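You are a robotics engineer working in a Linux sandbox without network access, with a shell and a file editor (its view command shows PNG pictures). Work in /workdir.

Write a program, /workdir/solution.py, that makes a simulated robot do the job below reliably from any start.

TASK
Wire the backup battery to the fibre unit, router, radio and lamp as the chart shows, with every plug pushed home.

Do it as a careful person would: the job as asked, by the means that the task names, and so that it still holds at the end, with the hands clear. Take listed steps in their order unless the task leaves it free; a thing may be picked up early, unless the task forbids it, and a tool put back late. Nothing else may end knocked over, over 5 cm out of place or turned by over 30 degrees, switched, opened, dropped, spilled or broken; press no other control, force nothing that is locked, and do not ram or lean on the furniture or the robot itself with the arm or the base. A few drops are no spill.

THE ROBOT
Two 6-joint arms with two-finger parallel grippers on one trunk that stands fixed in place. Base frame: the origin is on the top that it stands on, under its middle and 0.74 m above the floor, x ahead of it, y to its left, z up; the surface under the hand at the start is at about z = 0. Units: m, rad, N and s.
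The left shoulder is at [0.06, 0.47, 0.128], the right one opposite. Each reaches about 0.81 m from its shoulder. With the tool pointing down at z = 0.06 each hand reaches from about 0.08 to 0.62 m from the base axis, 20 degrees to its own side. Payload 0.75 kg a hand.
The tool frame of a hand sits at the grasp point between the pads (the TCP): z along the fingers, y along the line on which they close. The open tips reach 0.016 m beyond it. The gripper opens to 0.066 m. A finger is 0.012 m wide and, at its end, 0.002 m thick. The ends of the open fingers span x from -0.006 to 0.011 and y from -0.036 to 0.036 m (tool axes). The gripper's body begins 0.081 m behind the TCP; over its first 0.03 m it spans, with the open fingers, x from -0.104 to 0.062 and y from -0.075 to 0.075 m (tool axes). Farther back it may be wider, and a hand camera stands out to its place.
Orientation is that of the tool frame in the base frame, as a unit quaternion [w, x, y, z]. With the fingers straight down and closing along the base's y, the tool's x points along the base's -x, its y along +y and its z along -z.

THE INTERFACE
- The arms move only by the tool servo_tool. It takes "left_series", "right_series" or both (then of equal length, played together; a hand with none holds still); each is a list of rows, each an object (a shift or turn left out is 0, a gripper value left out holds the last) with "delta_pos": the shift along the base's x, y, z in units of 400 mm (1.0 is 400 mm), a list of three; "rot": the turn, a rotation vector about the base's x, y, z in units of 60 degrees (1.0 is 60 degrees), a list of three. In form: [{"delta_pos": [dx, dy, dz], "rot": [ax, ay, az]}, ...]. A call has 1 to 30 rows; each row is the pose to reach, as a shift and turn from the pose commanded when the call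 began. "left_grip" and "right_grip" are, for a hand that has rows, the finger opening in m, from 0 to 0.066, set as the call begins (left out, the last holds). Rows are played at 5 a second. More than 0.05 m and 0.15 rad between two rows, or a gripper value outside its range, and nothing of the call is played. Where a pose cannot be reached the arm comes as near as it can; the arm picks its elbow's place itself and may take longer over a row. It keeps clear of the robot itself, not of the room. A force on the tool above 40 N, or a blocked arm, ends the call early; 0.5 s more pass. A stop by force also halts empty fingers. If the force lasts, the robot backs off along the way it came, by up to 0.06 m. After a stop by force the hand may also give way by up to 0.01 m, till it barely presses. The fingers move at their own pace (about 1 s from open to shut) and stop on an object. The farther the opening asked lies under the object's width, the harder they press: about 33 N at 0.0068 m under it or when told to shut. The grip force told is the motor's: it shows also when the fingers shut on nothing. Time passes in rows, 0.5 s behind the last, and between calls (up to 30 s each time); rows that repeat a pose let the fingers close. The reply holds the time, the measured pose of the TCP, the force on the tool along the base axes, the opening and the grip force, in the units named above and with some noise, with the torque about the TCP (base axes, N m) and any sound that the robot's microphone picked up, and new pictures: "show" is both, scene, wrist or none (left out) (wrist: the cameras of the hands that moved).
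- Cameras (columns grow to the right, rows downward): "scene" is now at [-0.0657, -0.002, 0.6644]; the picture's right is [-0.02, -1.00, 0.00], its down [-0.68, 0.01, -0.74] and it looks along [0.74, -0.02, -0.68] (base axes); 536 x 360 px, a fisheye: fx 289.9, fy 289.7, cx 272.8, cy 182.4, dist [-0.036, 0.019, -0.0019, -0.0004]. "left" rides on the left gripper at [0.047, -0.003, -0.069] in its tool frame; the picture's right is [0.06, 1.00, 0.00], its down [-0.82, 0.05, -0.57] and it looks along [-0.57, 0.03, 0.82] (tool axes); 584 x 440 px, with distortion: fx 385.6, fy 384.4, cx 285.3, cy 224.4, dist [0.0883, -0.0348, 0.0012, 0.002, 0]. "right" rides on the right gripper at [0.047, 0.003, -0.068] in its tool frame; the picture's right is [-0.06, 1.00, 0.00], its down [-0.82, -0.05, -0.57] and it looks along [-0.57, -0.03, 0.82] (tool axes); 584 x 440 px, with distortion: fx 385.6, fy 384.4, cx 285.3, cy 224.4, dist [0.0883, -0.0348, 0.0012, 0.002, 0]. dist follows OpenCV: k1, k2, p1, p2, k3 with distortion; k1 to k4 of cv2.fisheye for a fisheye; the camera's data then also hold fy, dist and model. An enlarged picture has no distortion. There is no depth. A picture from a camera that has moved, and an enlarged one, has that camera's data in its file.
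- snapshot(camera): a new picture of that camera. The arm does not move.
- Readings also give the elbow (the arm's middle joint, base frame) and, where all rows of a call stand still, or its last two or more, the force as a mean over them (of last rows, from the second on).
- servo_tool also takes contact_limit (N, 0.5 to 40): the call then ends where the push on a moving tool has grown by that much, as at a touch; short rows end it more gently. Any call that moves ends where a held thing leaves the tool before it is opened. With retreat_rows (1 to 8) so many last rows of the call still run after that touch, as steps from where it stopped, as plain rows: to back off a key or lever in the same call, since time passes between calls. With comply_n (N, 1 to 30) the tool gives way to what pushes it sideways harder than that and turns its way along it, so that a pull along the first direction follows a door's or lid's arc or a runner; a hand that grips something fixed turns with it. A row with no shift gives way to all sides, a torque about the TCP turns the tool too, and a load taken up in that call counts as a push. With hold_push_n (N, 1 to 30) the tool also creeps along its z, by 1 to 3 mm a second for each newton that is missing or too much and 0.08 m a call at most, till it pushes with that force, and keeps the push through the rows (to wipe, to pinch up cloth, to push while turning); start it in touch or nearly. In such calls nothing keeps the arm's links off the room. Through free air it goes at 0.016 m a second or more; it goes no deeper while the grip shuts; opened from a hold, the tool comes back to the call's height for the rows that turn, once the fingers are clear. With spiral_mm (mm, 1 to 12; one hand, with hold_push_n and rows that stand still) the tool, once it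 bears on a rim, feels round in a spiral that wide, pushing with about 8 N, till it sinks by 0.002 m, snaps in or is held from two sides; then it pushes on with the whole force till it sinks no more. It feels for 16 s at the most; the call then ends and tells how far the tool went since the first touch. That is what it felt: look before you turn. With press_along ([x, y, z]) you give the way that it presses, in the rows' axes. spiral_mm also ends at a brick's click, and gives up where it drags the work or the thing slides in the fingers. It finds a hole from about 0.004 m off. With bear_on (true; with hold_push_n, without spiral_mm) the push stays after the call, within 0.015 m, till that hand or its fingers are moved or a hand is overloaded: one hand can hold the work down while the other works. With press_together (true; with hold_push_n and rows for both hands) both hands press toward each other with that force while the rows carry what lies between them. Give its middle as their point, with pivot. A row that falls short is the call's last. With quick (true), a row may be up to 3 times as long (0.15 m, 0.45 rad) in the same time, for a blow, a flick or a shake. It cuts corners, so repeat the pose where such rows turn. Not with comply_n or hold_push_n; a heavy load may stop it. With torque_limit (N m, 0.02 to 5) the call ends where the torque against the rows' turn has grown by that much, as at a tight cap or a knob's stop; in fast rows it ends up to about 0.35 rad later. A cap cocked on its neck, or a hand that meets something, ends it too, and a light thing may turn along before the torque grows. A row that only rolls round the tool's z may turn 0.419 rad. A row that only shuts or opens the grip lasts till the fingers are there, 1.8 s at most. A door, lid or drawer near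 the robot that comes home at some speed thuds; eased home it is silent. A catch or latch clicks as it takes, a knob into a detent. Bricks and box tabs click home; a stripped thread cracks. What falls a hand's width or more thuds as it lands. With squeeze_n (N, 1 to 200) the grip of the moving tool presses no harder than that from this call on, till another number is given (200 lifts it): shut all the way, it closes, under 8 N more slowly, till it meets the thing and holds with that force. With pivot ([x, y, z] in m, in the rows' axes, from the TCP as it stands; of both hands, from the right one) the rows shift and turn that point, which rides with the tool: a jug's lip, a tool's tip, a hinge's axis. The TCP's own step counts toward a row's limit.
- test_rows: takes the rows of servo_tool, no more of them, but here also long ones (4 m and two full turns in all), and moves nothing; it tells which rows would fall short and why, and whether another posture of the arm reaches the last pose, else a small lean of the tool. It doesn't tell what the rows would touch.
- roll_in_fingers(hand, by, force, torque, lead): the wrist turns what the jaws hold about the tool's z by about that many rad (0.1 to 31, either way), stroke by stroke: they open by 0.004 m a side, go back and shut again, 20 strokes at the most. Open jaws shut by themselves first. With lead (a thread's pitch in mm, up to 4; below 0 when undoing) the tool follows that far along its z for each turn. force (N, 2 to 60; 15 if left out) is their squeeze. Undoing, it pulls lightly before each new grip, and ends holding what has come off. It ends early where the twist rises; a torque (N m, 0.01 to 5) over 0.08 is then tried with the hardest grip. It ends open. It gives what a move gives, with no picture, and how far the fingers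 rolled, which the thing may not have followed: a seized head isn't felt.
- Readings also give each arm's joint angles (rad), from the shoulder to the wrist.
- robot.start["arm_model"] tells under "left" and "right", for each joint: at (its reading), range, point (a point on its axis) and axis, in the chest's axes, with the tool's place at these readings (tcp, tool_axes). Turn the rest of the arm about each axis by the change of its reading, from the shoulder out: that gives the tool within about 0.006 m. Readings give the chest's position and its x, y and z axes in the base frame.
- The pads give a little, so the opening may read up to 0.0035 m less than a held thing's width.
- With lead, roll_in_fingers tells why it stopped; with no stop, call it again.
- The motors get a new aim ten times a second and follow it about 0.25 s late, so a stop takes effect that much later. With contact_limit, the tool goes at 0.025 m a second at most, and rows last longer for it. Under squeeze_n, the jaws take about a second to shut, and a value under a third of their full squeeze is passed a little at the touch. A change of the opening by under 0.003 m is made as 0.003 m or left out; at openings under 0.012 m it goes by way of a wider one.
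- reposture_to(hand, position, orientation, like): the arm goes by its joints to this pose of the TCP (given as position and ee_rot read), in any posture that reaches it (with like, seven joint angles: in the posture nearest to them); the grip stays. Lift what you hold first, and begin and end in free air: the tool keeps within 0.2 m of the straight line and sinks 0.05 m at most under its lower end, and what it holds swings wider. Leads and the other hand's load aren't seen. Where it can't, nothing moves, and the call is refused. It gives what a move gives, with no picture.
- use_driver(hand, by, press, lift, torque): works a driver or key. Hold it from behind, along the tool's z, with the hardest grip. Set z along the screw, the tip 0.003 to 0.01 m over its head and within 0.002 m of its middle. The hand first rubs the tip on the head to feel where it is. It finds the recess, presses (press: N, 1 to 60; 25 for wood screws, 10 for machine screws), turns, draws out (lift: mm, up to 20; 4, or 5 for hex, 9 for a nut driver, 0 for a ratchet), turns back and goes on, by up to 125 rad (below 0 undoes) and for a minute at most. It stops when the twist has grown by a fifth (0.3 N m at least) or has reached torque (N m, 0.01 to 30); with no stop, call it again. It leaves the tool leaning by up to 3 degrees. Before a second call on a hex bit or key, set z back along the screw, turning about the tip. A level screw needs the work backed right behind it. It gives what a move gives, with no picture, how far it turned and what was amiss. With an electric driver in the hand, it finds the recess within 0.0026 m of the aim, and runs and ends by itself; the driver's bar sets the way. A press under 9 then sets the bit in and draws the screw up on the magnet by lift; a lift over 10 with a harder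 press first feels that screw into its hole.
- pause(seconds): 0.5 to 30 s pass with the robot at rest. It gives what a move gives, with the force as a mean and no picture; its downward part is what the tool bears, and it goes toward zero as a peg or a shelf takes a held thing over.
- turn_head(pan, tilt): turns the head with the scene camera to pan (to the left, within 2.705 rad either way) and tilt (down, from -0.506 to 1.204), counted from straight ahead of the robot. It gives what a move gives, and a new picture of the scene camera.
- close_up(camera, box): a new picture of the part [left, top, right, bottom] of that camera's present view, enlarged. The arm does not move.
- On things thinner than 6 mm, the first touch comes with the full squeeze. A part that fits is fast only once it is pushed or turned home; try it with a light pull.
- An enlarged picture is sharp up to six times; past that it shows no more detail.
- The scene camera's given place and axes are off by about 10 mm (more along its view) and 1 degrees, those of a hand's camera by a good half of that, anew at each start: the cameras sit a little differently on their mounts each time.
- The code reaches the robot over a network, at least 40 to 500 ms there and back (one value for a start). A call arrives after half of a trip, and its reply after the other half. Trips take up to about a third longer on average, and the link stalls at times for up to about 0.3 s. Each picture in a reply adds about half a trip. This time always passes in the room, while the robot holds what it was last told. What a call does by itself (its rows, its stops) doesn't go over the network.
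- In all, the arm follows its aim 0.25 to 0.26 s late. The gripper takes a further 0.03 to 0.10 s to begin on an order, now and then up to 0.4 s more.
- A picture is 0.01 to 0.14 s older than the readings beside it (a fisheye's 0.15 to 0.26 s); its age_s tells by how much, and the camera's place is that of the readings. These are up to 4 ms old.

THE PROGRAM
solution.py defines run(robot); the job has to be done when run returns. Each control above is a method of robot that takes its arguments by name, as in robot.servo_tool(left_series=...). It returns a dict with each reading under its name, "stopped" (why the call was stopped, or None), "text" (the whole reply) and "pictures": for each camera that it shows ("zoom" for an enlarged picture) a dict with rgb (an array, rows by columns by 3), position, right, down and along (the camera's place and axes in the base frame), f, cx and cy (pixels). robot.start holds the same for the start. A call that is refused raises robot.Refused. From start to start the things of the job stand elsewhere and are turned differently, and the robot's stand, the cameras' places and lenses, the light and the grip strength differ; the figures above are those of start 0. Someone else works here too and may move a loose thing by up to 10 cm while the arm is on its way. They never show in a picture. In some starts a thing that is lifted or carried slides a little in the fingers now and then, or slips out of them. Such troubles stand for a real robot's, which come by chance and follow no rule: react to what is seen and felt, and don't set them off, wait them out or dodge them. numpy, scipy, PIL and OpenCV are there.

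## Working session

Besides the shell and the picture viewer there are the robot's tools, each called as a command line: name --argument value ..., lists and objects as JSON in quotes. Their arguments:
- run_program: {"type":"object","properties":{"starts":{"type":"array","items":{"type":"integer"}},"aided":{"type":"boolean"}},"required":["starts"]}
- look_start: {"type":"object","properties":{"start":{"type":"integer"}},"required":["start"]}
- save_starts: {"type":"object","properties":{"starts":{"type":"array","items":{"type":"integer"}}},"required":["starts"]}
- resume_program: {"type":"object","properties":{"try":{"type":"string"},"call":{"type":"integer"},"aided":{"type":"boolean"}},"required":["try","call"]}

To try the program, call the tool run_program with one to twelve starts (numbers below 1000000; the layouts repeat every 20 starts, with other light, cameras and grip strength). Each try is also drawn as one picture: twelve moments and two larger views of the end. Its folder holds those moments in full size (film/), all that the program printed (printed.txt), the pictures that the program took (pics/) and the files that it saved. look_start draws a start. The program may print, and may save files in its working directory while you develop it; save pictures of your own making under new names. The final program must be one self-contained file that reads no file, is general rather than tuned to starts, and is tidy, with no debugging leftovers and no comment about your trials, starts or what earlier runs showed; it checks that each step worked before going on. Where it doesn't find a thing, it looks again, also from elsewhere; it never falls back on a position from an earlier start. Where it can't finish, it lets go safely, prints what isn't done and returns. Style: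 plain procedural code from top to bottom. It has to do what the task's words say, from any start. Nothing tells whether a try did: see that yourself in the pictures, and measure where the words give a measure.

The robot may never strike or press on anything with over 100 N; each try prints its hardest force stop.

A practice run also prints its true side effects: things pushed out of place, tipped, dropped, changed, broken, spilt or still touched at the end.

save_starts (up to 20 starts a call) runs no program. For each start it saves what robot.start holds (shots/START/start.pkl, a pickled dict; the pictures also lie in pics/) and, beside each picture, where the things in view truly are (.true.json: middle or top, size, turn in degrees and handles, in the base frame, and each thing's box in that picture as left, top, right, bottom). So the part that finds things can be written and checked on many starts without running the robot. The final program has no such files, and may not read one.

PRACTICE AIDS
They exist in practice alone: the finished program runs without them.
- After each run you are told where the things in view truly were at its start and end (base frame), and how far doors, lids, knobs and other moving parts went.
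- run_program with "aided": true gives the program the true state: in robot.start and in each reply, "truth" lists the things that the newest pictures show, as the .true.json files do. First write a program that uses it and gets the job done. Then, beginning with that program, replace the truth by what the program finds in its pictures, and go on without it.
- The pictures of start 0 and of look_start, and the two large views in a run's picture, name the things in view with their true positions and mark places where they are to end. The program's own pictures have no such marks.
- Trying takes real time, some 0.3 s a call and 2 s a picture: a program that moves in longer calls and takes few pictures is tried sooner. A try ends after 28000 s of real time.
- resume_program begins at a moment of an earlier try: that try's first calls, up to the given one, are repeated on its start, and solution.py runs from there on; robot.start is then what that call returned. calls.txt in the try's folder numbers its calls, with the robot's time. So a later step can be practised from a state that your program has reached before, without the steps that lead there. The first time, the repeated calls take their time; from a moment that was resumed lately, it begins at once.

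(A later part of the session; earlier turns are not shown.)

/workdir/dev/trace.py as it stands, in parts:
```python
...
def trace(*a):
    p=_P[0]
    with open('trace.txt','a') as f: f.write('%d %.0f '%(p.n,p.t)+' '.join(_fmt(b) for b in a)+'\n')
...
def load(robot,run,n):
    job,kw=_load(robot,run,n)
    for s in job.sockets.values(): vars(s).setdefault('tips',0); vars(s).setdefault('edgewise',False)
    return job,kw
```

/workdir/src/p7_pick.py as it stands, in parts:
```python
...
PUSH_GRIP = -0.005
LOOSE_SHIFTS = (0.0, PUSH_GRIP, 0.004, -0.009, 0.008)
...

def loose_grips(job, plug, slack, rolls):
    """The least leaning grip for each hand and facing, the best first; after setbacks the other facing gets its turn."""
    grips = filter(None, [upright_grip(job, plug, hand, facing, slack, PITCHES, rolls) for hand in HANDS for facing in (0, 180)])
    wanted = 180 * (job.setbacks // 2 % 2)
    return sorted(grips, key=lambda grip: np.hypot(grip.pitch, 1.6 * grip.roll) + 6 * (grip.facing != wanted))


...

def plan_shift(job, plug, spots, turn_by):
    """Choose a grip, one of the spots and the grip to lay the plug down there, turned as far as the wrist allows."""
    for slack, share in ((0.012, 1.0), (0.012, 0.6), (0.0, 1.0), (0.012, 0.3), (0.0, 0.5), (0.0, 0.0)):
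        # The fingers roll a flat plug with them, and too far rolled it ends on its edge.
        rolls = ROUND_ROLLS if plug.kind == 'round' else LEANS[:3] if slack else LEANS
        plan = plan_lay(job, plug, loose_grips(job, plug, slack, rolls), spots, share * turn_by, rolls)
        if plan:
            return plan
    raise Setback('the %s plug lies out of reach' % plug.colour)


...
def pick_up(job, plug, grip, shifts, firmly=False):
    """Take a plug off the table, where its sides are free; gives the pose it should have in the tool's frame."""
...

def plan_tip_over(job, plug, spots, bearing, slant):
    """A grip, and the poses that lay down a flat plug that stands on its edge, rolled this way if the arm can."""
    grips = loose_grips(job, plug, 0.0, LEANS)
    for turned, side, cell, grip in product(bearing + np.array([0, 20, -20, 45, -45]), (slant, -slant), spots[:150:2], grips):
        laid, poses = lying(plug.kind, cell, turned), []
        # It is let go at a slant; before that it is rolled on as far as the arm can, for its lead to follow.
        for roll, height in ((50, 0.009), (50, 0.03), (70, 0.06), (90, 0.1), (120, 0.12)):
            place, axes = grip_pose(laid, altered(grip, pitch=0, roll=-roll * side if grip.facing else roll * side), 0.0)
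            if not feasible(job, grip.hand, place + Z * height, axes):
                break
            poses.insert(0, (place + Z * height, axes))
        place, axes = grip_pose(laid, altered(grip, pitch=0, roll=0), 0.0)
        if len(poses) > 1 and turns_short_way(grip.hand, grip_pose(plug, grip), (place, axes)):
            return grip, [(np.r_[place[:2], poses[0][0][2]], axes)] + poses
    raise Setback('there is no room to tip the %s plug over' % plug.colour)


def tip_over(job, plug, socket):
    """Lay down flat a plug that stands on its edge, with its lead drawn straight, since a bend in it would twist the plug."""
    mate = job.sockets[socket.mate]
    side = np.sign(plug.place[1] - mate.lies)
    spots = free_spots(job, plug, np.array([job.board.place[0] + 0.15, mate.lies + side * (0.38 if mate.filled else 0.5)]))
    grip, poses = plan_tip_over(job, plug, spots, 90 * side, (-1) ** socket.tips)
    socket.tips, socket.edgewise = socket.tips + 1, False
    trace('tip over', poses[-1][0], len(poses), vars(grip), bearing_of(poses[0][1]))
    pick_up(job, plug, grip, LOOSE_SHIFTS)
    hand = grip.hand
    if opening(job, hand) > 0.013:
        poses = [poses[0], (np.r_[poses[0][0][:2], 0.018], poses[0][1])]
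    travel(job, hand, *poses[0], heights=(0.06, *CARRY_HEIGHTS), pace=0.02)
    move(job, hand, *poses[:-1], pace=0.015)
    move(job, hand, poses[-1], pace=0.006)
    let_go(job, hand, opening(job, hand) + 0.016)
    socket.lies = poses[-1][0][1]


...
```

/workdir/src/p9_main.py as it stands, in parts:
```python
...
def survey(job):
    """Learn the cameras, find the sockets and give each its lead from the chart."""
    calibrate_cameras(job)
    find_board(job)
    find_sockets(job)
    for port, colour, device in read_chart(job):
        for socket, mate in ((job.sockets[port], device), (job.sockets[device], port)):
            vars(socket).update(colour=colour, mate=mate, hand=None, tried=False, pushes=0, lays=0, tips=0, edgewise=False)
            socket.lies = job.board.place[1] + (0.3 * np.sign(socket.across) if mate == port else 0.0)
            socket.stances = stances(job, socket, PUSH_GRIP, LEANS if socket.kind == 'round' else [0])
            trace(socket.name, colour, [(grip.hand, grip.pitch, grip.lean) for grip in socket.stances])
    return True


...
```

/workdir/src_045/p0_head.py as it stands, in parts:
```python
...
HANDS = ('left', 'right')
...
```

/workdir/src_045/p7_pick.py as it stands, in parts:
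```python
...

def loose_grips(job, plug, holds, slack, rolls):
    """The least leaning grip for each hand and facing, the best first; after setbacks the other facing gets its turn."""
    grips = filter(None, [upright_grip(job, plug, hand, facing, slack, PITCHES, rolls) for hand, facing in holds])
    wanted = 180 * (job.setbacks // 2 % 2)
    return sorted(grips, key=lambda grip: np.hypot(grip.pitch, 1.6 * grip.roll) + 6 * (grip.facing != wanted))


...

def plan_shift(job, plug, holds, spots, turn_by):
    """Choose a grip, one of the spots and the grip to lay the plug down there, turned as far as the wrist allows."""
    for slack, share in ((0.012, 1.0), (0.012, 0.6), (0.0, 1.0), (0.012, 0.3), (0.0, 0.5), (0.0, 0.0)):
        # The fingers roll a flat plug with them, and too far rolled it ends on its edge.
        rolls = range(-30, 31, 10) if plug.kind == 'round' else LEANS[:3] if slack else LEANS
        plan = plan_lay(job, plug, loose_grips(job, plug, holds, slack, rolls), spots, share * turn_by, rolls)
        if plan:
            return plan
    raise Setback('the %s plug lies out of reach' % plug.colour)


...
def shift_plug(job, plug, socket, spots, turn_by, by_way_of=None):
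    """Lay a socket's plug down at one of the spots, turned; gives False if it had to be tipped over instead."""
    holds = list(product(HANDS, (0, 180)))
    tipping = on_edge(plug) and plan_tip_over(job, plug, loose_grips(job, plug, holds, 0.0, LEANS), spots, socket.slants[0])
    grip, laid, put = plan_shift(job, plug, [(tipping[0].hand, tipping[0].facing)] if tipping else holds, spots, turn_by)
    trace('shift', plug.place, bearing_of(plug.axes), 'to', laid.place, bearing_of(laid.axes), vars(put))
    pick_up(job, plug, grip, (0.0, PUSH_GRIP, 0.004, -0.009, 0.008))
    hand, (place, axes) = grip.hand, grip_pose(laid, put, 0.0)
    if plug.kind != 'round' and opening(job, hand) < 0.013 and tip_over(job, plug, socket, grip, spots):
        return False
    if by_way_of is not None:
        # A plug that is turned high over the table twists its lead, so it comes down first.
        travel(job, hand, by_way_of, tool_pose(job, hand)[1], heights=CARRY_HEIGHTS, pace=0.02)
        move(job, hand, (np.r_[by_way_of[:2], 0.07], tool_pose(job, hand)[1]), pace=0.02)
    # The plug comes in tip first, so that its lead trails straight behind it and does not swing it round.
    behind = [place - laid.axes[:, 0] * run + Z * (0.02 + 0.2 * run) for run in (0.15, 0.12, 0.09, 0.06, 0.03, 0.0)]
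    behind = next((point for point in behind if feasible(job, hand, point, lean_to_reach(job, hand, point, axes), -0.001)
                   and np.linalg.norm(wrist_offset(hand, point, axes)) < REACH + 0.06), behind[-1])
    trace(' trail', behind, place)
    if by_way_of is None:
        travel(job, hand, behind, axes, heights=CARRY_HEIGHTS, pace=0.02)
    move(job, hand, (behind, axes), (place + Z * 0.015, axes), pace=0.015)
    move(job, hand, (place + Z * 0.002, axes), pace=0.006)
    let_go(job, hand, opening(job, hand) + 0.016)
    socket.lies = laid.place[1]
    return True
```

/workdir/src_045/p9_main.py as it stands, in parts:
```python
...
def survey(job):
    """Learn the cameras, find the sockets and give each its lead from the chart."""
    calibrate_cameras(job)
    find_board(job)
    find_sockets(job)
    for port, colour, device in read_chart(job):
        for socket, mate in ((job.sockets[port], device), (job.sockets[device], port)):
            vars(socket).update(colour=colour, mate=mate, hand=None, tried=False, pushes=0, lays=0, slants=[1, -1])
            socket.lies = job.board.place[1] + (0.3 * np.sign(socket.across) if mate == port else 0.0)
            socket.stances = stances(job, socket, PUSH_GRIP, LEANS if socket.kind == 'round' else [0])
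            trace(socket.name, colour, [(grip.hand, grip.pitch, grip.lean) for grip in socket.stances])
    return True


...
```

```bash
cd /workdir; cp -r src src_052; python3 - <<'E'
import re
new=open('src/p7_pick.py').read(); old=open('src_045/p7_pick.py').read()
new=new[:new.index('def plan_tip_over')]+old[old.index('def plan_tip_over'):]
new=new.replace("pick_up(job, plug, grip, (0.0, PUSH_GRIP, 0.004, -0.009, 0.008))","pick_up(job, plug, grip, LOOSE_SHIFTS)")
new=new.replace("def loose_grips(job, plug, slack, rolls):","def loose_grips(job, plug, holds, slack, rolls):")
new=new.replace("for hand in HANDS for facing in (0, 180)])\n    wanted","for hand, facing in holds])\n    wanted")
new=new.replace("def plan_shift(job, plug, spots, turn_by):","def plan_shift(job, plug, holds, spots, turn_by):")
new=new.replace("loose_grips(job, plug, slack, rolls), spots, share","loose_grips(job, plug, holds, slack, rolls), spots, share")
open('src/p7_pick.py','w').write(new)
m=open('src/p9_main.py').read()
m=m.replace("lays=0, tips=0, edgewise=False)","lays=0, slants=[1, -1])")
open('src/p9_main.py','w').write(m)
t=open('dev/trace.py').read()
t=t.replace("vars(s).setdefault('tips',0); vars(s).setdefault('edgewise',False)","vars(s).setdefault('slants',[1,-1])")
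open('dev/trace.py','w').write(t)
E
grep -n "loose_grips\|plan_shift\|slants\|edgewise" src/*.py; bash dev/b.sh trace.py; cat dev/sm.sh dev/tr.sh; df -h /workdir | tail -1
```

```text
src/p7_pick.py:116:def loose_grips(job, plug, holds, slack, rolls):
src/p7_pick.py:136:def plan_shift(job, plug, holds, spots, turn_by):
src/p7_pick.py:141:        plan = plan_lay(job, plug, loose_grips(job, plug, holds, slack, rolls), spots, share * turn_by, rolls)
src/p7_pick.py:356:    for slant in socket.slants:
src/p7_pick.py:360:            hand, poses, socket.slants = grip.hand, plan[1], [-slant]
src/p7_pick.py:368:    socket.slants = [socket.slants[0], -socket.slants[0]]
src/p7_pick.py:375:    tipping = on_edge(plug) and plan_tip_over(job, plug, loose_grips(job, plug, holds, 0.0, LEANS), spots, socket.slants[0])
src/p7_pick.py:376:    grip, laid, put = plan_shift(job, plug, [(tipping[0].hand, tipping[0].facing)] if tipping else holds, spots, turn_by)
src/p9_main.py:16:    """Lay four rows over the chart, at all places and slants; gives the best match and its rows."""
src/p9_main.py:181:            vars(socket).update(colour=colour, mate=mate, hand=None, tried=False, pushes=0, lays=0, slants=[1, -1])
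#!/bin/bash
# sm.sh RUN from to [extra pattern]: short summary of a run's trace
for d in /workdir/runs/$1*; do awk -v a=${2:-0} -v b=${3:-99999} '$1>=a && $1<=b' $d/trace.txt | grep -a "SETBACK\| shift \| pick \|behind end\|press stopped\|tip over$4" | sed -E "s/np.float64\(([^)]*)\)/\1/g; s/\{'hand': '(.)[a-z]*', 'facing': ([0-9]+), 'pitch': (-?[0-9]+), 'roll': (-?[0-9]+)[^}]*\}/\1 f\2 p\3 r\4/; s/stopped in row.*\):/:/; s/(0\.[0-9]{3})[0-9]/\1/g; s/^([0-9]+) [0-9]+/\1/" | cut -c1-125; done
#!/bin/bash
# tr.sh RUN colour : truth changes of one colour's plugs
grep -o "^[0-9]* \|$2 [a-z ]*\[[^;]*" /workdir/runs/$1*/truth.txt | tr '\n' ' ' | sed 's/ \([0-9]*\)  /\n\1 /g' | grep $2 | sed "s/$2 //g" | awk '{k=$0; sub(/^[0-9]* /,"",k); if(k!=p) print; p=k}'
/dev/vda        252G  9.2G   73G  12% /
```

run_program --starts '[100,101,102,103,104,105,106,107,108,109]' --aided true

```text
start 100: the program ran to its end; ended at 1170 s after 721 calls; force stops 1, the hardest at 40 N; side effects: none; picture: runs/053_start100/film.png
truly, at the start (base frame, m): yellow lead middle [0.447, -0.094, 0.003]; yellow round plug middle [0.478, 0.148, 0.006], turned 7.0 degrees; yellow round plug middle [0.386, -0.333, 0.006], turned 170.0 degrees; blue lead middle [0.4, -0.004, 0.004]; blue round plug middle [0.407, 0.242, 0.006], turned 3.0 degrees; blue round plug middle [0.424, -0.248, 0.006], turned -162.0 degrees; white lead middle [0.516, -0.017, 0.003]; white flat plug middle [0.485, -0.26, 0.005], turned 173.0 degrees; white small flat plug middle [0.548, 0.226, 0.005], turned -7.0 degrees; orange lead middle [0.457, 0.096, 0.003]; orange flat plug middle [0.377, -0.128, 0.005], turned 148.0 degrees; orange round plug middle [0.499, 0.335, 0.006], turned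 -14.0 degrees
truly, at the end (base frame, m): yellow lead middle [0.43, -0.207, 0.018]; yellow round plug middle [0.33, -0.096, 0.042], turned 89.0 degrees; yellow round plug middle [0.329, -0.37, 0.042], turned 90.0 degrees; blue lead middle [0.453, -0.129, 0.018]; blue round plug middle [0.329, -0.225, 0.042], turned 89.0 degrees; white lead middle [0.453, 0.096, 0.02]; white small flat plug middle [0.331, 0.181, 0.042], turned 91.0 degrees; orange lead middle [0.43, 0.165, 0.018]; orange round plug middle [0.329, 0.325, 0.042], turned 90.0 degrees
Setback: the orange plug cannot be taken this way
All eight plugs are home.

start 101: the program ran to its end; ended at 974 s after 693 calls; force stops 3, the hardest at 40 N; side effects: none; picture: runs/053_start101/film.png
truly, at the start (base frame, m): yellow lead middle [0.362, 0.115, 0.003]; yellow round plug middle [0.373, 0.361, 0.006], turned -2.0 degrees; yellow round plug middle [0.352, -0.13, 0.006], turned 178.0 degrees; blue lead middle [0.425, 0.135, 0.003]; blue round plug middle [0.458, 0.378, 0.006], turned -8.0 degrees; blue round plug middle [0.391, -0.109, 0.006], turned 172.0 degrees; white lead middle [0.482, 0.179, 0.003]; white flat plug middle [0.423, -0.055, 0.005], turned 164.0 degrees; white small flat plug middle [0.516, 0.419, 0.005], turned -9.0 degrees; orange lead middle [0.442, -0.065, 0.004]; orange flat plug middle [0.477, -0.303, 0.005], turned -179.0 degrees; orange round plug middle [0.367, 0.168, 0.006], turned 20.0 degrees
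truly, at the end (base frame, m): yellow lead middle [0.432, -0.161, 0.018]; blue lead middle [0.444, -0.055, 0.017]; white lead middle [0.449, 0.122, 0.017]; orange lead middle [0.44, 0.228, 0.021]; orange round plug middle [0.329, 0.375, 0.042], turned 90.0 degrees
Setback: the blue plug cannot be taken this way
All eight plugs are home.

start 102: the program ran to its end; ended at 1361 s after 781 calls; force stops 1, the hardest at 40 N; side effects: none; picture: runs/053_start102/film.png
truly, at the start (base frame, m): yellow lead middle [0.389, -0.006, 0.003]; yellow round plug middle [0.445, 0.233, 0.006], turned -14.0 degrees; yellow round plug middle [0.351, -0.249, 0.006], turned 171.0 degrees; blue lead middle [0.4, 0.02, 0.004]; blue round plug middle [0.356, 0.257, 0.006], turned 7.0 degrees; blue round plug middle [0.385, -0.208, 0.006], turned 152.0 degrees; white lead middle [0.56, -0.055, 0.003]; white flat plug middle [0.547, -0.3, 0.005], turned 177.0 degrees; white small flat plug middle [0.573, 0.189, 0.005], turned -3.0 degrees; orange lead middle [0.471, -0.139, 0.003]; orange flat plug middle [0.497, -0.379, 0.005], turned 180.0 degrees; orange round plug middle [0.478, 0.097, 0.006], turned -14.0 degrees
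truly, at the end (base frame, m): yellow lead middle [0.436, -0.268, 0.02]; yellow round plug middle [0.329, -0.145, 0.042], turned 89.0 degrees; yellow round plug middle [0.329, -0.42, 0.042], turned 90.0 degrees; blue lead middle [0.437, -0.144, 0.016]; blue round plug middle [0.33, -0.094, 0.041], turned 92.0 degrees; white lead middle [0.452, 0.03, 0.017]; white flat plug middle [0.33, -0.046, 0.042], turned 87.0 degrees; white small flat plug middle [0.331, 0.131, 0.042], turned 92.0 degrees; orange lead middle [0.431, 0.117, 0.019]; orange flat plug middle [0.33, 0.005, 0.042], turned 90.0 degrees; orange round plug middle [0.329, 0.275, 0.042], turned 90.0 degrees
Setback: the fingers missed the collar of the orange plug
All eight plugs are home.

start 103: the program ran to its end; ended at 1175 s after 807 calls; force stops 1, the hardest at 40 N; side effects: none; picture: runs/053_start103/film.png
truly, at the start (base frame, m): yellow lead middle [0.427, -0.039, 0.003]; yellow round plug middle [0.381, 0.201, 0.006], turned 11.0 degrees; yellow round plug middle [0.477, -0.28, 0.007], turned -169.0 degrees; blue lead middle [0.526, 0.119, 0.003]; blue round plug middle [0.542, 0.364, 0.006], turned -5.0 degrees; blue round plug middle [0.504, -0.125, 0.006], turned 172.0 degrees; white lead middle [0.49, -0.087, 0.002]; white flat plug middle [0.428, -0.321, 0.005], turned 163.0 degrees; white small flat plug middle [0.576, 0.135, 0.005], turned -22.0 degrees; orange lead middle [0.448, 0.103, 0.003]; orange flat plug middle [0.468, -0.141, 0.005], turned -175.0 degrees; orange round plug middle [0.427, 0.348, 0.006], turned 5.0 degrees
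truly, at the end (base frame, m): yellow lead middle [0.439, -0.171, 0.017]; yellow round plug middle [0.329, -0.045, 0.042], turned 90.0 degrees; blue lead middle [0.451, -0.071, 0.018]; blue round plug middle [0.329, 0.005, 0.042], turned 90.0 degrees; white lead middle [0.451, 0.126, 0.021]; white flat plug middle [0.33, 0.056, 0.043], turned 92.0 degrees; white small flat plug middle [0.331, 0.23, 0.042], turned 91.0 degrees; orange lead middle [0.431, 0.216, 0.018]; orange round plug middle [0.33, 0.375, 0.042], turned 90.0 degrees
Setback: the fingers missed the collar of the white plug
All eight plugs are home.

start 104: the program ran to its end; ended at 1881 s after 1165 calls; force stops 1, the hardest at 40 N; side effects: none; picture: runs/053_start104/film.png
truly, at the start (base frame, m): yellow lead middle [0.344, 0.04, 0.004]; yellow round plug middle [0.351, 0.283, 0.006], turned -8.0 degrees; yellow round plug middle [0.315, -0.199, 0.006], turned 165.0 degrees; blue lead middle [0.494, 0.003, 0.003]; blue round plug middle [0.578, 0.229, 0.006], turned -31.0 degrees; blue round plug middle [0.458, -0.24, 0.006], turned 174.0 degrees; white lead middle [0.538, 0.033, 0.003]; white flat plug middle [0.523, -0.201, 0.005], turned 165.0 degrees; white small flat plug middle [0.531, 0.268, 0.005], turned -13.0 degrees; orange lead middle [0.336, 0.113, 0.003]; orange flat plug middle [0.378, -0.128, 0.006], turned -160.0 degrees; orange round plug middle [0.324, 0.356, 0.006], turned -4.0 degrees
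truly, at the end (base frame, m): yellow lead middle [0.386, -0.218, 0.018]; yellow round plug middle [0.279, -0.37, 0.042], turned 90.0 degrees; blue lead middle [0.43, -0.17, 0.01]; blue round plug middle [0.566, -0.129, 0.006], turned -9.0 degrees; white lead middle [0.391, 0.057, 0.017]; orange lead middle [0.327, 0.177, 0.016]; orange round plug middle [0.28, 0.326, 0.042], turned 92.0 degrees
Setback: no loose blue plug is in sight
Setback: the orange plug sits badly in the fingers
Setback: the orange plug sits badly in the fingers
Setback: no loose blue plug is in sight
Setback: no loose blue plug is in sight
Setback: no loose blue plug is in sight
Setback: no loose blue plug is in sight
Not done: the leads to the router

start 105: the program ran to its end; ended at 1384 s after 854 calls; force stops 3, the hardest at 40 N; side effects: none; picture: runs/053_start105/film.png
truly, at the start (base frame, m): yellow lead middle [0.406, -0.082, 0.003]; yellow round plug middle [0.427, 0.163, 0.006], turned -6.0 degrees; yellow round plug middle [0.379, -0.325, 0.006], turned 175.0 degrees; blue lead middle [0.394, -0.098, 0.003]; blue round plug middle [0.44, -0.325, 0.006], turned 173.0 degrees; white lead middle [0.485, 0.011, 0.003]; white flat plug middle [0.498, -0.235, 0.005], turned -177.0 degrees; white small flat plug middle [0.471, 0.254, 0.005], turned 3.0 degrees; orange lead middle [0.36, 0.006, 0.003]; orange flat plug middle [0.332, -0.239, 0.005], turned 176.0 degrees
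truly, at the end (base frame, m): yellow lead middle [0.442, -0.283, 0.02]; yellow round plug middle [0.329, -0.145, 0.042], turned 90.0 degrees; yellow round plug middle [0.329, -0.42, 0.042], turned 90.0 degrees; blue lead middle [0.454, -0.178, 0.02]; blue round plug middle [0.329, -0.095, 0.042], turned 90.0 degrees; white lead middle [0.44, 0.048, 0.017]; white flat plug middle [0.33, -0.045, 0.042], turned 89.0 degrees; white small flat plug middle [0.331, 0.131, 0.042], turned 92.0 degrees; orange lead middle [0.438, 0.125, 0.021]; orange flat plug middle [0.33, 0.005, 0.042], turned -89.0 degrees; orange round plug middle [0.329, 0.275, 0.042], turned -90.0 degrees
Setback: the yellow plug cannot be taken this way
Setback: the orange plug cannot be taken this way
All eight plugs are home.

start 106: the program ran to its end; ended at 1413 s after 895 calls; force stops 3, the hardest at 40 N; side effects: none; picture: runs/053_start106/film.png
truly, at the start (base frame, m): yellow lead middle [0.392, -0.022, 0.003]; yellow round plug middle [0.417, 0.222, 0.007], turned -1.0 degrees; yellow round plug middle [0.364, -0.267, 0.006], turned 174.0 degrees; blue lead middle [0.468, -0.048, 0.003]; blue round plug middle [0.494, 0.196, 0.006], turned -6.0 degrees; blue round plug middle [0.442, -0.293, 0.006], turned 174.0 degrees; white lead middle [0.55, 0.086, 0.003]; white flat plug middle [0.565, -0.159, 0.005], turned -176.0 degrees; white small flat plug middle [0.536, 0.33, 0.005], turned 4.0 degrees; orange lead middle [0.414, 0.138, 0.003]; orange flat plug middle [0.444, -0.105, 0.005], turned -173.0 degrees; orange round plug middle [0.384, 0.382, 0.006], turned 7.0 degrees
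truly, at the end (base frame, m): yellow lead middle [0.436, -0.169, 0.017]; yellow round plug middle [0.33, -0.046, 0.042], turned 89.0 degrees; blue lead middle [0.453, -0.087, 0.019]; blue round plug middle [0.329, 0.005, 0.042], turned 90.0 degrees; blue round plug middle [0.329, -0.175, 0.042], turned 89.0 degrees; white lead middle [0.452, 0.138, 0.02]; white flat plug middle [0.33, 0.056, 0.042], turned 92.0 degrees; white small flat plug middle [0.331, 0.23, 0.043], turned 90.0 degrees; orange lead middle [0.428, 0.214, 0.018]; orange flat plug middle [0.33, 0.104, 0.042], turned 88.0 degrees; orange round plug middle [0.329, 0.375, 0.042], turned 90.0 degrees
Setback: the yellow plug is no longer where it was
Setback: the yellow plug cannot be taken this way
Setback: the orange plug cannot be taken this way
All eight plugs are home.

start 107: the program ran to its end; ended at 1101 s after 710 calls; force stops 1, the hardest at 40 N; side effects: none; picture: runs/053_start107/film.png
truly, at the start (base frame, m): yellow lead middle [0.418, -0.036, 0.003]; yellow round plug middle [0.376, 0.206, 0.006], turned 13.0 degrees; yellow round plug middle [0.455, -0.279, 0.006], turned -171.0 degrees; blue lead middle [0.478, 0.002, 0.003]; blue round plug middle [0.387, 0.231, 0.006], turned 31.0 degrees; blue round plug middle [0.54, -0.235, 0.006], turned -166.0 degrees; white lead middle [0.562, 0.078, 0.003]; white flat plug middle [0.559, -0.167, 0.005], turned 179.0 degrees; white small flat plug middle [0.566, 0.322, 0.005], turned -1.0 degrees; orange lead middle [0.452, 0.184, 0.003]; orange flat plug middle [0.496, -0.058, 0.006], turned -169.0 degrees; orange round plug middle [0.405, 0.425, 0.006], turned 11.0 degrees
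truly, at the end (base frame, m): yellow lead middle [0.436, -0.163, 0.018]; yellow round plug middle [0.329, -0.045, 0.042], turned 89.0 degrees; blue lead middle [0.449, -0.085, 0.017]; blue round plug middle [0.329, 0.005, 0.042], turned 90.0 degrees; white lead middle [0.451, 0.126, 0.019]; white small flat plug middle [0.331, 0.23, 0.042], turned 91.0 degrees; orange lead middle [0.429, 0.214, 0.018]; orange round plug middle [0.329, 0.375, 0.042], turned 90.0 degrees
All eight plugs are home.

start 108: the program ran to its end; ended at 1077 s after 737 calls; force stops 5, the hardest at 40 N; side effects: none; picture: runs/053_start108/film.png
truly, at the start (base frame, m): yellow lead middle [0.359, -0.054, 0.003]; yellow round plug middle [0.369, 0.192, 0.006], turned -2.0 degrees; yellow round plug middle [0.35, -0.3, 0.006], turned 178.0 degrees; blue lead middle [0.409, -0.092, 0.003]; blue round plug middle [0.426, 0.153, 0.006], turned -4.0 degrees; blue round plug middle [0.392, -0.337, 0.006], turned 176.0 degrees; white lead middle [0.488, -0.021, 0.003]; white flat plug middle [0.534, -0.261, 0.005], turned -168.0 degrees; white small flat plug middle [0.435, 0.216, 0.005], turned 8.0 degrees; orange lead middle [0.497, 0.161, 0.003]; orange flat plug middle [0.422, -0.06, 0.005], turned 155.0 degrees; orange round plug middle [0.489, 0.401, 0.006], turned 9.0 degrees
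truly, at the end (base frame, m): yellow lead middle [0.433, -0.167, 0.017]; yellow round plug middle [0.329, -0.32, 0.042], turned 90.0 degrees; blue lead middle [0.452, -0.074, 0.019]; white lead middle [0.453, 0.143, 0.019]; orange lead middle [0.441, 0.229, 0.021]; orange round plug middle [0.329, 0.375, 0.042], turned 90.0 degrees
Setback: the yellow plug cannot be taken this way
Setback: the orange plug cannot be taken this way
All eight plugs are home.

start 109: the program ran to its end; ended at 1111 s after 751 calls; force stops 2, the hardest at 40 N; side effects: none; picture: runs/053_start109/film.png
truly, at the start (base frame, m): yellow lead middle [0.358, -0.08, 0.003]; yellow round plug middle [0.368, 0.166, 0.006], turned -2.0 degrees; yellow round plug middle [0.348, -0.325, 0.006], turned 178.0 degrees; blue lead middle [0.393, 0.135, 0.003]; blue round plug middle [0.433, 0.377, 0.006], turned -9.0 degrees; blue round plug middle [0.35, -0.107, 0.006], turned 168.0 degrees; white lead middle [0.463, 0.078, 0.003]; white flat plug middle [0.574, -0.139, 0.005], turned -151.0 degrees; white small flat plug middle [0.393, 0.305, 0.006], turned 13.0 degrees; orange lead middle [0.464, -0.026, 0.003]; orange flat plug middle [0.493, -0.27, 0.005], turned -174.0 degrees; orange round plug middle [0.43, 0.217, 0.006], turned 12.0 degrees
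truly, at the end (base frame, m): yellow lead middle [0.434, -0.166, 0.017]; yellow round plug middle [0.33, -0.045, 0.042], turned 89.0 degrees; blue lead middle [0.445, -0.053, 0.019]; blue round plug middle [0.329, 0.005, 0.042], turned 90.0 degrees; blue round plug middle [0.329, -0.175, 0.042], turned 91.0 degrees; white lead middle [0.445, 0.117, 0.022]; white flat plug middle [0.33, 0.054, 0.042], turned 88.0 degrees; orange lead middle [0.438, 0.252, 0.02]; orange flat plug middle [0.33, 0.105, 0.043], turned 89.0 degrees; orange round plug middle [0.329, 0.375, 0.042], turned 90.0 degrees
Setback: the orange plug sits badly in the fingers
All eight plugs are home.
```

```bash
cd /workdir; bash dev/sm.sh 053_start104 0 520 "\|== connect\| look \|recognise" | head -90; bash dev/tr.sh 053_start104 blue | head -20
```

```text
43 look right -0.314 [[0.463 -0.235 1.424]]
44 recognise blue round 1.26 0.931 lead 1.26 [0.463 -0.233 0.010] bearing -95.63 tilt [-1.23 -1.473] 0.006 0
46 shift [0.463 -0.233 0.010] -95.63 to [0.363 -0.435 0.006] 170 r f0 p0 r0
49 recognise blue round 1.502 0.948 lead 1.502 [0.459 -0.237 0.007] bearing -96.38 tilt [-0.681 -0.722] 0.006 0
49 pick blue round r f0 p0 r0 [0.459 -0.237 0.007] -96.38 0.000 [0 0] [0 0]
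51 recognise blue round 1.517 0.946 lead 1.517 [0.458 -0.237 0.007] bearing -96.37 tilt [-1.043 -0.656] 0.006 0
65 == connect 12 V 129.1
69 look right -0.114 []
71 look right -0.264 []
76 look left 0.035 []
81 look right -0.414 [[0.367 -0.428 1.595]]
82 recognise blue round 1.606 0.996 lead 1.606 [0.369 -0.430 0.009] bearing 171.3 tilt [-1.264 -1.379] 0.006 0
85 recognise blue round 1.225 0.990 lead 1.225 [0.365 -0.435 0.005] bearing 170.9 tilt [-1.069 -3.754] 0.006 0
85 pick blue round r f180 p18 r0 [0.365 -0.435 0.005] 170.9 -0.005 [0 0] [0 0]
87 recognise blue round 1.23 0.988 lead 1.23 [0.365 -0.434 0.005] bearing 170.9 tilt [-1.554 -2.907] 0.006 0
132 == connect 12 V 221.1
135 == connect router 222.7
137 look right -0.435 []
139 look right -0.585 []
141 look right -0.285 []
143 look right -0.135 []
145 look right -0.510 []
147 look right -0.360 []
149 look right 0.015 []
151 look right -0.210 []
155 look left 0.164 []
160 look right -0.060 []
165 look left 0.314 []
167 look left 0.090 []
169 look left 0.464 []
171 look left 0.239 []
173 look left 0.389 []
175 look left 0.539 []
175 SETBACK no loose blue plug is in sight
185 look right -0.314 [[0.321 -0.192 1.572]]
186 recognise yellow round 1.445 0.927 lead 1.445 [0.320 -0.193 0.007] bearing -105.6 tilt [-1.691 4.758] 0.006 0
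188 shift [0.320 -0.193 0.007] -105.6 to [0.363 -0.515 0.006] 170 r f0 p0 r0
191 recognise yellow round 1.532 0.964 lead 1.532 [0.316 -0.197 0.008] bearing -105.2 tilt [3.405 0.657] 0.006 0
191 pick yellow round r f0 p0 r-10 [0.316 -0.197 0.008] -105.2 0.000 [0 2] [0 2]
193 recognise yellow round 1.519 0.961 lead 1.519 [0.315 -0.197 0.007] bearing -105.6 tilt [1.778 1.63] 0.006 0
207 == connect 9 V 358.1
210 look right -0.114 [[0.375 -0.145 1.582]]
211 recognise yellow round 1.437 0.993 lead 1.437 [0.375 -0.147 0.009] bearing 99.19 tilt [-1.118 -2.176] 0.006 0
214 recognise yellow round 1.151 0.962 lead 1.151 [0.373 -0.155 0.008] bearing 97.97 tilt [-0.680 -0.021] 0.006 0
225 recognise yellow round 1.232 0.997 lead 1.232 [0.355 -0.158 0.007] bearing 115.5 tilt [-0.394 2.75] 0.014 14
225 pick yellow round r f180 p18 r0 [0.355 -0.158 0.007] 115.5 -0.005 [0 0] [0 0]
227 recognise yellow round 1.23 0.994 lead 1.23 [0.354 -0.158 0.006] bearing 115.6 tilt [-0.561 1.621] 0.006 0
268 == connect 9 V 437.3
271 == connect fibre unit 438.9
273 look right -0.515 [[0.380 -0.504 1.402]]
274 recognise yellow round 1.601 0.991 lead 1.601 [0.380 -0.506 0.011] bearing -129.3 tilt [0.555 -5.96] 0.006 0
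276 shift [0.380 -0.506 0.011] -129.3 to [0.378 -0.368 0.006] 145 r f0 p0 r0
280 recognise yellow round 1.6 0.931 lead 1.6 [0.374 -0.509 0.008] bearing -129.8 tilt [-0.157 -1.643] 0.006 0
280 pick yellow round r f0 p0 r0 [0.374 -0.509 0.008] -129.8 0.000 [0 0] [0 0]
282 recognise yellow round 1.618 0.948 lead 1.618 [0.374 -0.508 0.008] bearing -129.7 tilt [0.004 -1.192] 0.006 0
293 == connect fibre unit 480.7
297 look right -0.368 [[0.385 -0.364 1.595]]
298 recognise yellow round 1.605 0.997 lead 1.605 [0.387 -0.366 0.010] bearing 130.4 tilt [0.311 2.925] 0.006 0
301 recognise yellow round 1.236 0.992 lead 1.236 [0.383 -0.373 0.006] bearing 129.8 tilt [-1.913 0.231] 0.006 0
301 pick yellow round r f180 p18 r0 [0.383 -0.373 0.006] 129.8 -0.005 [0 0] [0 0]
303 recognise yellow round 1.24 0.992 lead 1.24 [0.382 -0.372 0.005] bearing 129.9 tilt [-1.26 0.632] 0.006 0
344 == connect fibre unit 544.9
352 look left 0.285 [[0.553 0.282 1.566]]
353 recognise white small 1.586 0.983 lead 0.338 [0.548 0.279 0.018] bearing 80.05 tilt [3.887 9.209] 0.006 0
355 shift [0.548 0.279 0.018] 80.05 to [0.363 0.404 0.005] -170 l f0 p0 r0
358 recognise white small 1.552 0.893 lead 1.552 [0.536 0.278 0.005] bearing 80.02 tilt [5.715 -1.03] 0.006 0
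358 pick white small l f0 p0 r0 [0.536 0.278 0.005] 80.02 0.000 [0 0] [0 0]
360 recognise white small 1.613 0.955 lead 1.613 [0.534 0.273 0.006] bearing 79.41 tilt [5.467 -1.627] 0.006 0
373 == connect USB A 600.7
377 look left 0.085 [[0.526 0.036 1.585]]
378 recognise white flat 1.558 0.994 lead 0.318 [0.524 0.048 0.014] bearing -102.1 tilt [-3.698 2.965] 0.006 0
381 recognise white flat 1.62 0.990 lead 1.62 [0.512 0.048 -0.002] bearing -101.9 tilt [-4.437 1.566] 0.006 0
381 pick white flat l f180 p14 r-8 [0.512 0.048 -0.002] -101.9 -0.005 [0 0] [0 0]
383 recognise white flat 1.466 0.844 lead 1.466 [0.508 0.044 -0.001] bearing -102.7 tilt [-4.429 2.195] 0.006 0
422 press stopped 17 : the arm was blocked; the commanded pose 
428 == connect USB A 665.9
431 == connect radio 667.9
433 look left 0.404 [[0.378 0.420 1.57]]
434 recognise white small 1.623 0.991 lead 0.408 [0.381 0.417 0.011] bearing 117.1 tilt [3.117 -4.339] 0.006 0
436 shift [0.381 0.417 0.011] 117.1 to [0.393 0.188 0.005] -145 l f0 p0 r0
440 recognise white small 1.528 0.891 lead 1.528 [0.371 0.411 0.006] bearing 115.5 tilt [5.331 -2.901] 0.006 0
440 pick white small l f0 p0 r0 [0.371 0.411 0.006] 115.5 0.000 [0 0] [0 0]
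442 recognise white small 1.607 0.982 lead 1.607 [0.372 0.407 0.007] bearing 115 tilt [4.146 -3.167] 0.006 0
453 == connect radio 708.6
457 look left 0.188 [[0.411 0.194 1.568]]
458 recognise white small 1.533 0.994 lead 0.463 [0.412 0.196 0.012] bearing -145.2 tilt [-5.16 13.94] 0.006 0
461 recognise white small 1.173 0.993 lead 1.173 [0.394 0.200 -0.002] bearing -146.4 tilt [-3.413 10.6] 0.006 0
461 pick white small l f180 p26 r0 [0.394 0.200 -0.002] -146.4 -0.005 [0 0] [0 0]
463 recognise white small 1.17 0.989 lead 1.17 [0.392 0.196 -0.001] bearing -147.3 tilt [-3.399 10.59] 0.006 0
507 == connect radio 773.3
1  round [0.578, 0.229, 0.006] y-31 t90 h13 round [0.458, -0.24, 0.006] y174 t90 h13
2 round [0.578, 0.229, 0.006] y-31 t90 h13 round [0.458, -0.24, 0.006] y174 t90 h13
55 round [0.578, 0.229, 0.006] y-31 t90 h13 round [0.458, -0.24, 0.006] y175 t90 h13
56 round [0.579, 0.228, 0.006] y-29 t90 h16 round [0.458, -0.239, 0.041] y175 t90 h13
57 round [0.559, -0.157, 0.006] y-11 t90 h13 round [0.466, -0.617, 0.113] y175 t89 h16
58 round [0.559, -0.157, 0.006] y-11 t90 h13 round [0.466, -0.618, 0.113] y175 t89 h15
59 round [0.562, -0.152, 0.006] y-15 t90 h15 round [0.466, -0.617, 0.059] y175 t89 h15
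60 round [0.563, -0.128, 0.006] y-12 t90 h16 round [0.444, -0.451, 0.042] y81 t92 h16
61 round [0.563, -0.128, 0.006] y-12 t90 h16 round [0.365, -0.436, 0.023] y81 t91 h15
62 round [0.563, -0.128, 0.006] y-12 t90 h16 round [0.364, -0.434, 0.007] y81 t92 h15
63 round [0.563, -0.128, 0.006] y-12 t90 h16 round [0.363, -0.434, 0.006] y81 t90 h13
91 round [0.563, -0.128, 0.006] y-12 t90 h16 round [0.363, -0.44, 0.006] y81 t90 h15
92 round [0.563, -0.128, 0.006] y-12 t90 h16 round [0.363, -0.433, 0.044] y82 t90 h15
94 round [0.563, -0.128, 0.006] y-12 t90 h16 round [0.323, -0.047, 0.072] y91 t90 h16
95 round [0.563, -0.128, 0.006] y-12 t90 h16 round [0.324, -0.045, 0.042] y90 t90 h16
98 round [0.563, -0.128, 0.006] y-12 t90 h16 round [0.319, -0.046, 0.042] y90 t90 h16
100 round [0.563, -0.128, 0.006] y-12 t90 h16 round [0.313, -0.044, 0.044] y91 t88 h16
103 round [0.563, -0.128, 0.006] y-12 t90 h16 round [0.305, -0.044, 0.043] y91 t89 h16
105 round [0.563, -0.128, 0.006] y-12 t90 h16 round [0.3, -0.045, 0.042] y91 t89 h16
107 round [0.563, -0.128, 0.006] y-12 t90 h16 round [0.295, -0.045, 0.043] y91 t89 h16
```

View /workdir/runs/053_start104/film.png

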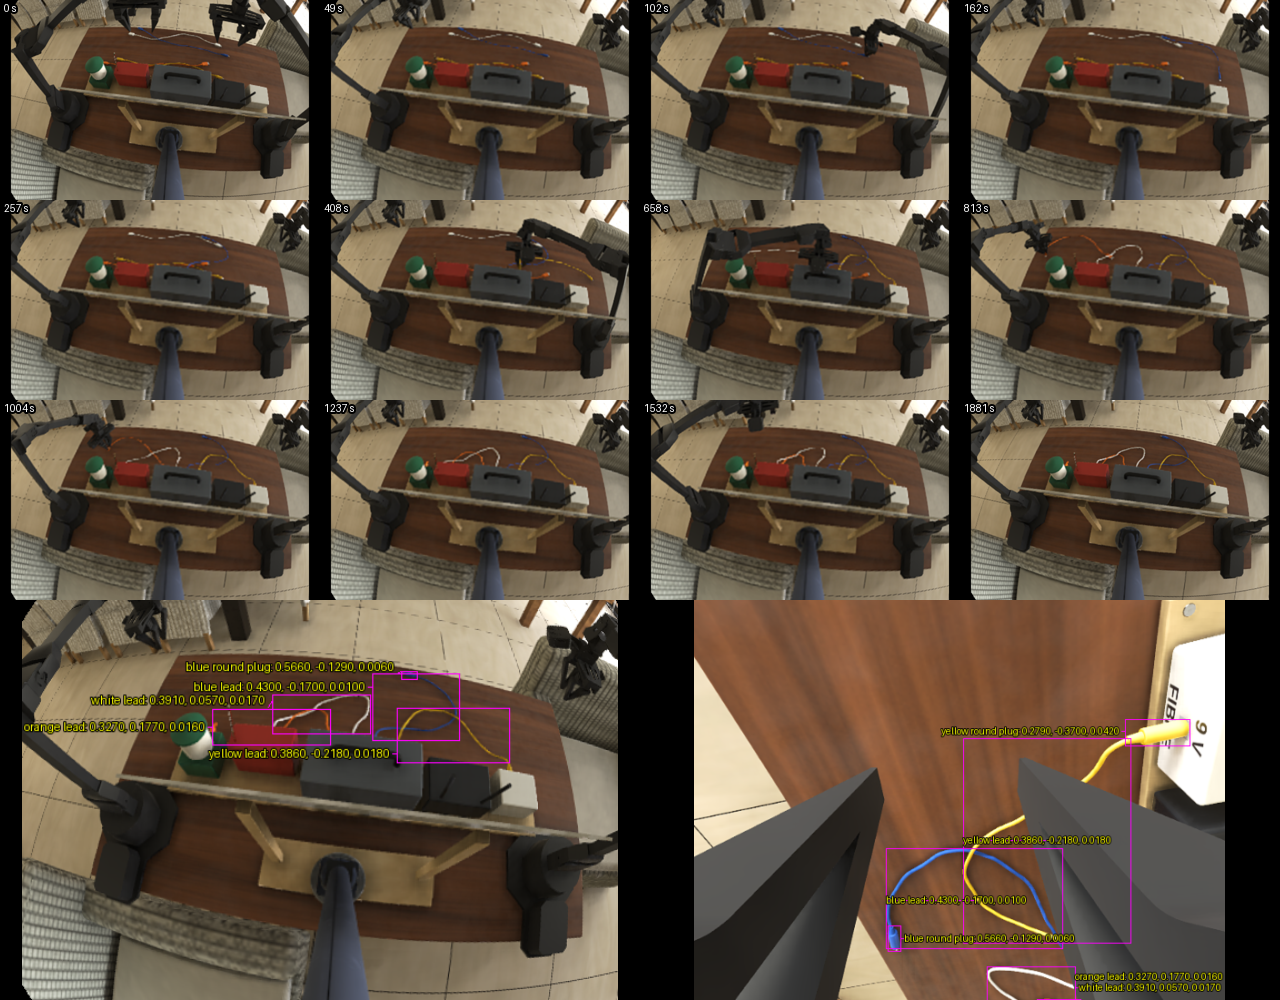

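```bash
cd /workdir; cat dev/t37.py | head -40; cat src/p2_cam.py; grep -n "TABLE_EDGES" src/*.py; ls runs/053_start104 | head -20; ls runs/053_start104/pics | sed -n 1,12p
```

```text
exec(open('/workdir/dev/off.py').read())
import re,time
def setup(run):
    L={c:f for t,c,f in listing(run)}
    fs=sorted(glob.glob('/workdir/runs/'+run+'/job_*.pkl'),key=lambda f:int(re.findall(r'job_(\d+)',f)[0]))
    d,kw=pickle.load(open(fs[0],'rb')); job=SimpleNamespace(**d)
    return job,L
if __name__=='__main__':
  for s,c,col,kind,hand in [(42,601,'white','small','left'),(42,677,'white','small','left'),(42,1176,'white','small','left'),(43,651,'white','small','left'),(49,578,'white','flat','left'),(43,408,'white','small','left'),(42,124,'blue','round','right'),(40,159,'blue','round','right'),(40,765,'blue','round','right')]:
    job,L=setup('043_start%d'%s); job.reading[hand+'_opening']=0.05
    v=camera_of(job,hand,pic(L[c])); z=camera_of(job,hand,pic(L[c+1]))
    mid=z.place+z.axes[:,2]*(0.005-z.place[2])/z.axes[2,2]
    t=table_map(job,hand,v,mid,(0.1,0.1)); g=plug_guesses(t,col)
    close_up=lambda *a:z
    print(s,c,[(x.place.round(3),round(bearing_of(x.axes)),round(x.score,2)) for x in g[:2]])
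    if not g: continue
    t0=time.time(); recognise_plug(job,hand,g[0],col,[kind]); print('   %.1fs'%(time.time()-t0))
# ---------------------------------------------------------------- the hand cameras

def camera_of(job, hand, picture):
    """A picture with its lens, and its place corrected by what the fingertips showed."""
    tool, mount = tool_pose(job, hand), job.mount[hand]
    return SimpleNamespace(
        rgb=np.ascontiguousarray(picture['rgb']), smooth=cv2.GaussianBlur(picture['rgb'].astype(np.float32), (0, 0), 1.0),
        tool=tool, place=placed(mount.place + mount.error, *tool), axes=tool[1] @ mount.axes,
        focal=np.array([picture['f'], picture.get('fy', picture['f'])]),
        centre=np.array([picture['cx'], picture['cy']]), bend=picture.get('dist'))


def project(view, points):
    local = (np.asarray(points) - view.place) @ view.axes
    flat = local[..., :2] / np.maximum(local[..., 2:], 1e-3)
    if view.bend is not None:
        k1, k2, p1, p2, k3 = view.bend
        x, y = flat[..., 0], flat[..., 1]
        square = np.minimum(x * x + y * y, 1.5)
        gain = 1 + square * (k1 + square * (k2 + square * k3))
        flat = np.stack([x * gain + 2 * p1 * x * y + p2 * (square + 2 * x * x),
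                         y * gain + 2 * p2 * x * y + p1 * (square + 2 * y * y)], -1)
    return flat * view.focal + view.centre


def sample(image, pixels):
    pixels = np.asarray(pixels, np.float32)
    return cv2.remap(image, pixels[..., 0], pixels[..., 1], cv2.INTER_LINEAR, borderMode=cv2.BORDER_REPLICATE)


def snapshot(job, hand):
    return camera_of(job, hand, job.robot.snapshot(camera=hand)['pictures'][hand])


def close_up(job, hand, points):
    """An enlarged picture that holds these points, or None where they are out of view."""
    whole = altered(job.lens[hand])
    place, axes = tool_pose(job, hand)
    whole.place, whole.axes = place + axes @ (job.mount[hand].place + job.mount[hand].error), axes @ job.mount[hand].axes
    size = np.array(whole.rgb.shape[1::-1], float)
    pixels = project(whole, points)
    middle = (pixels.min(0) + pixels.max(0)) / 2
    if np.any(middle < 0) or np.any(middle > size):
        return None
    half = size / 2 * np.clip((np.ptp(pixels, axis=0) / size).max(), 0.18, 0.9)
    middle = np.clip(middle, half, size - half)
    box = np.clip(np.r_[middle - half, middle + half], 0, np.r_[size, size])
    return camera_of(job, hand, job.robot.close_up(camera=hand, box=box.tolist())['pictures']['zoom'])


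def aim_camera(job, hand, place, target, yaw=0.0):
    """The tool pose that puts the camera at a place, looking at a target."""
    mount = job.mount[hand]
    axes = hand_axes(yaw, -35)
    along, wanted = axes @ mount.axes[:, 2], unit(np.subtract(target, place))
    axes = turn(unit(np.cross(along, wanted)) * np.arccos(along @ wanted)) @ axes
    return place - axes @ mount.place, axes


def new_job(robot):
    job = SimpleNamespace(robot=robot, reading=robot.start, aim={}, way={}, trim={}, tilt={}, level={}, mount={}, lens={},
                          busy=None, holding=None, glimpsed=None, setbacks=0, changes=0, sockets={},
                          board=SimpleNamespace(place=0.33 * X, axes=np.eye(3)))
    for hand in HANDS:
        picture = robot.start['pictures'][hand]
        place, axes = tool_pose(job, hand)
        left, _, right = np.linalg.svd(np.c_[picture['right'], picture['down'], picture['along']])
        job.mount[hand] = SimpleNamespace(place=axes.T @ (picture['position'] - place), axes=axes.T @ left @ right,
                                          error=np.zeros(3))
        job.lens[hand] = camera_of(job, hand, picture)
        job.way[hand], job.trim[hand], job.tilt[hand] = np.zeros(6), np.zeros(6), np.eye(3)
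    return job


src/p5_table.py:5:TABLE_EDGES = (0.29, 0.58)
src/p5_table.py:40:    seen = (sample(free, pixels) > 0) & (ahead > BOARD_EDGE) & (ahead < TABLE_EDGES[0]) & (np.abs(across) < TABLE_EDGES[1])
src/p5_table.py:167:    looks = [socket.lies + step for step in SEARCH_STEPS if abs(socket.lies + step - job.board.place[1]) < TABLE_EDGES[1]]
src/p7_pick.py:247:        if put and (laid.place - job.board.place) @ job.board.axes[:, 0] < TABLE_EDGES[0] - 0.025:
calls.txt
film
film.png
job_1001.pkl
job_1004.pkl
job_1007.pkl
job_1010.pkl
job_1017.pkl
job_1060.pkl
job_1066.pkl
job_1069.pkl
job_1076.pkl
job_1079.pkl
job_1082.pkl
job_1085.pkl
job_1092.pkl
job_113.pkl
job_1135.pkl
job_1141.pkl
job_1144.pkl
000_left.json
000_left.png
000_right.json
000_right.png
000_scene.json
000_scene.png
007_zoom.json
007_zoom.png
014_zoom.json
014_zoom.png
021_left.json
021_left.png
```

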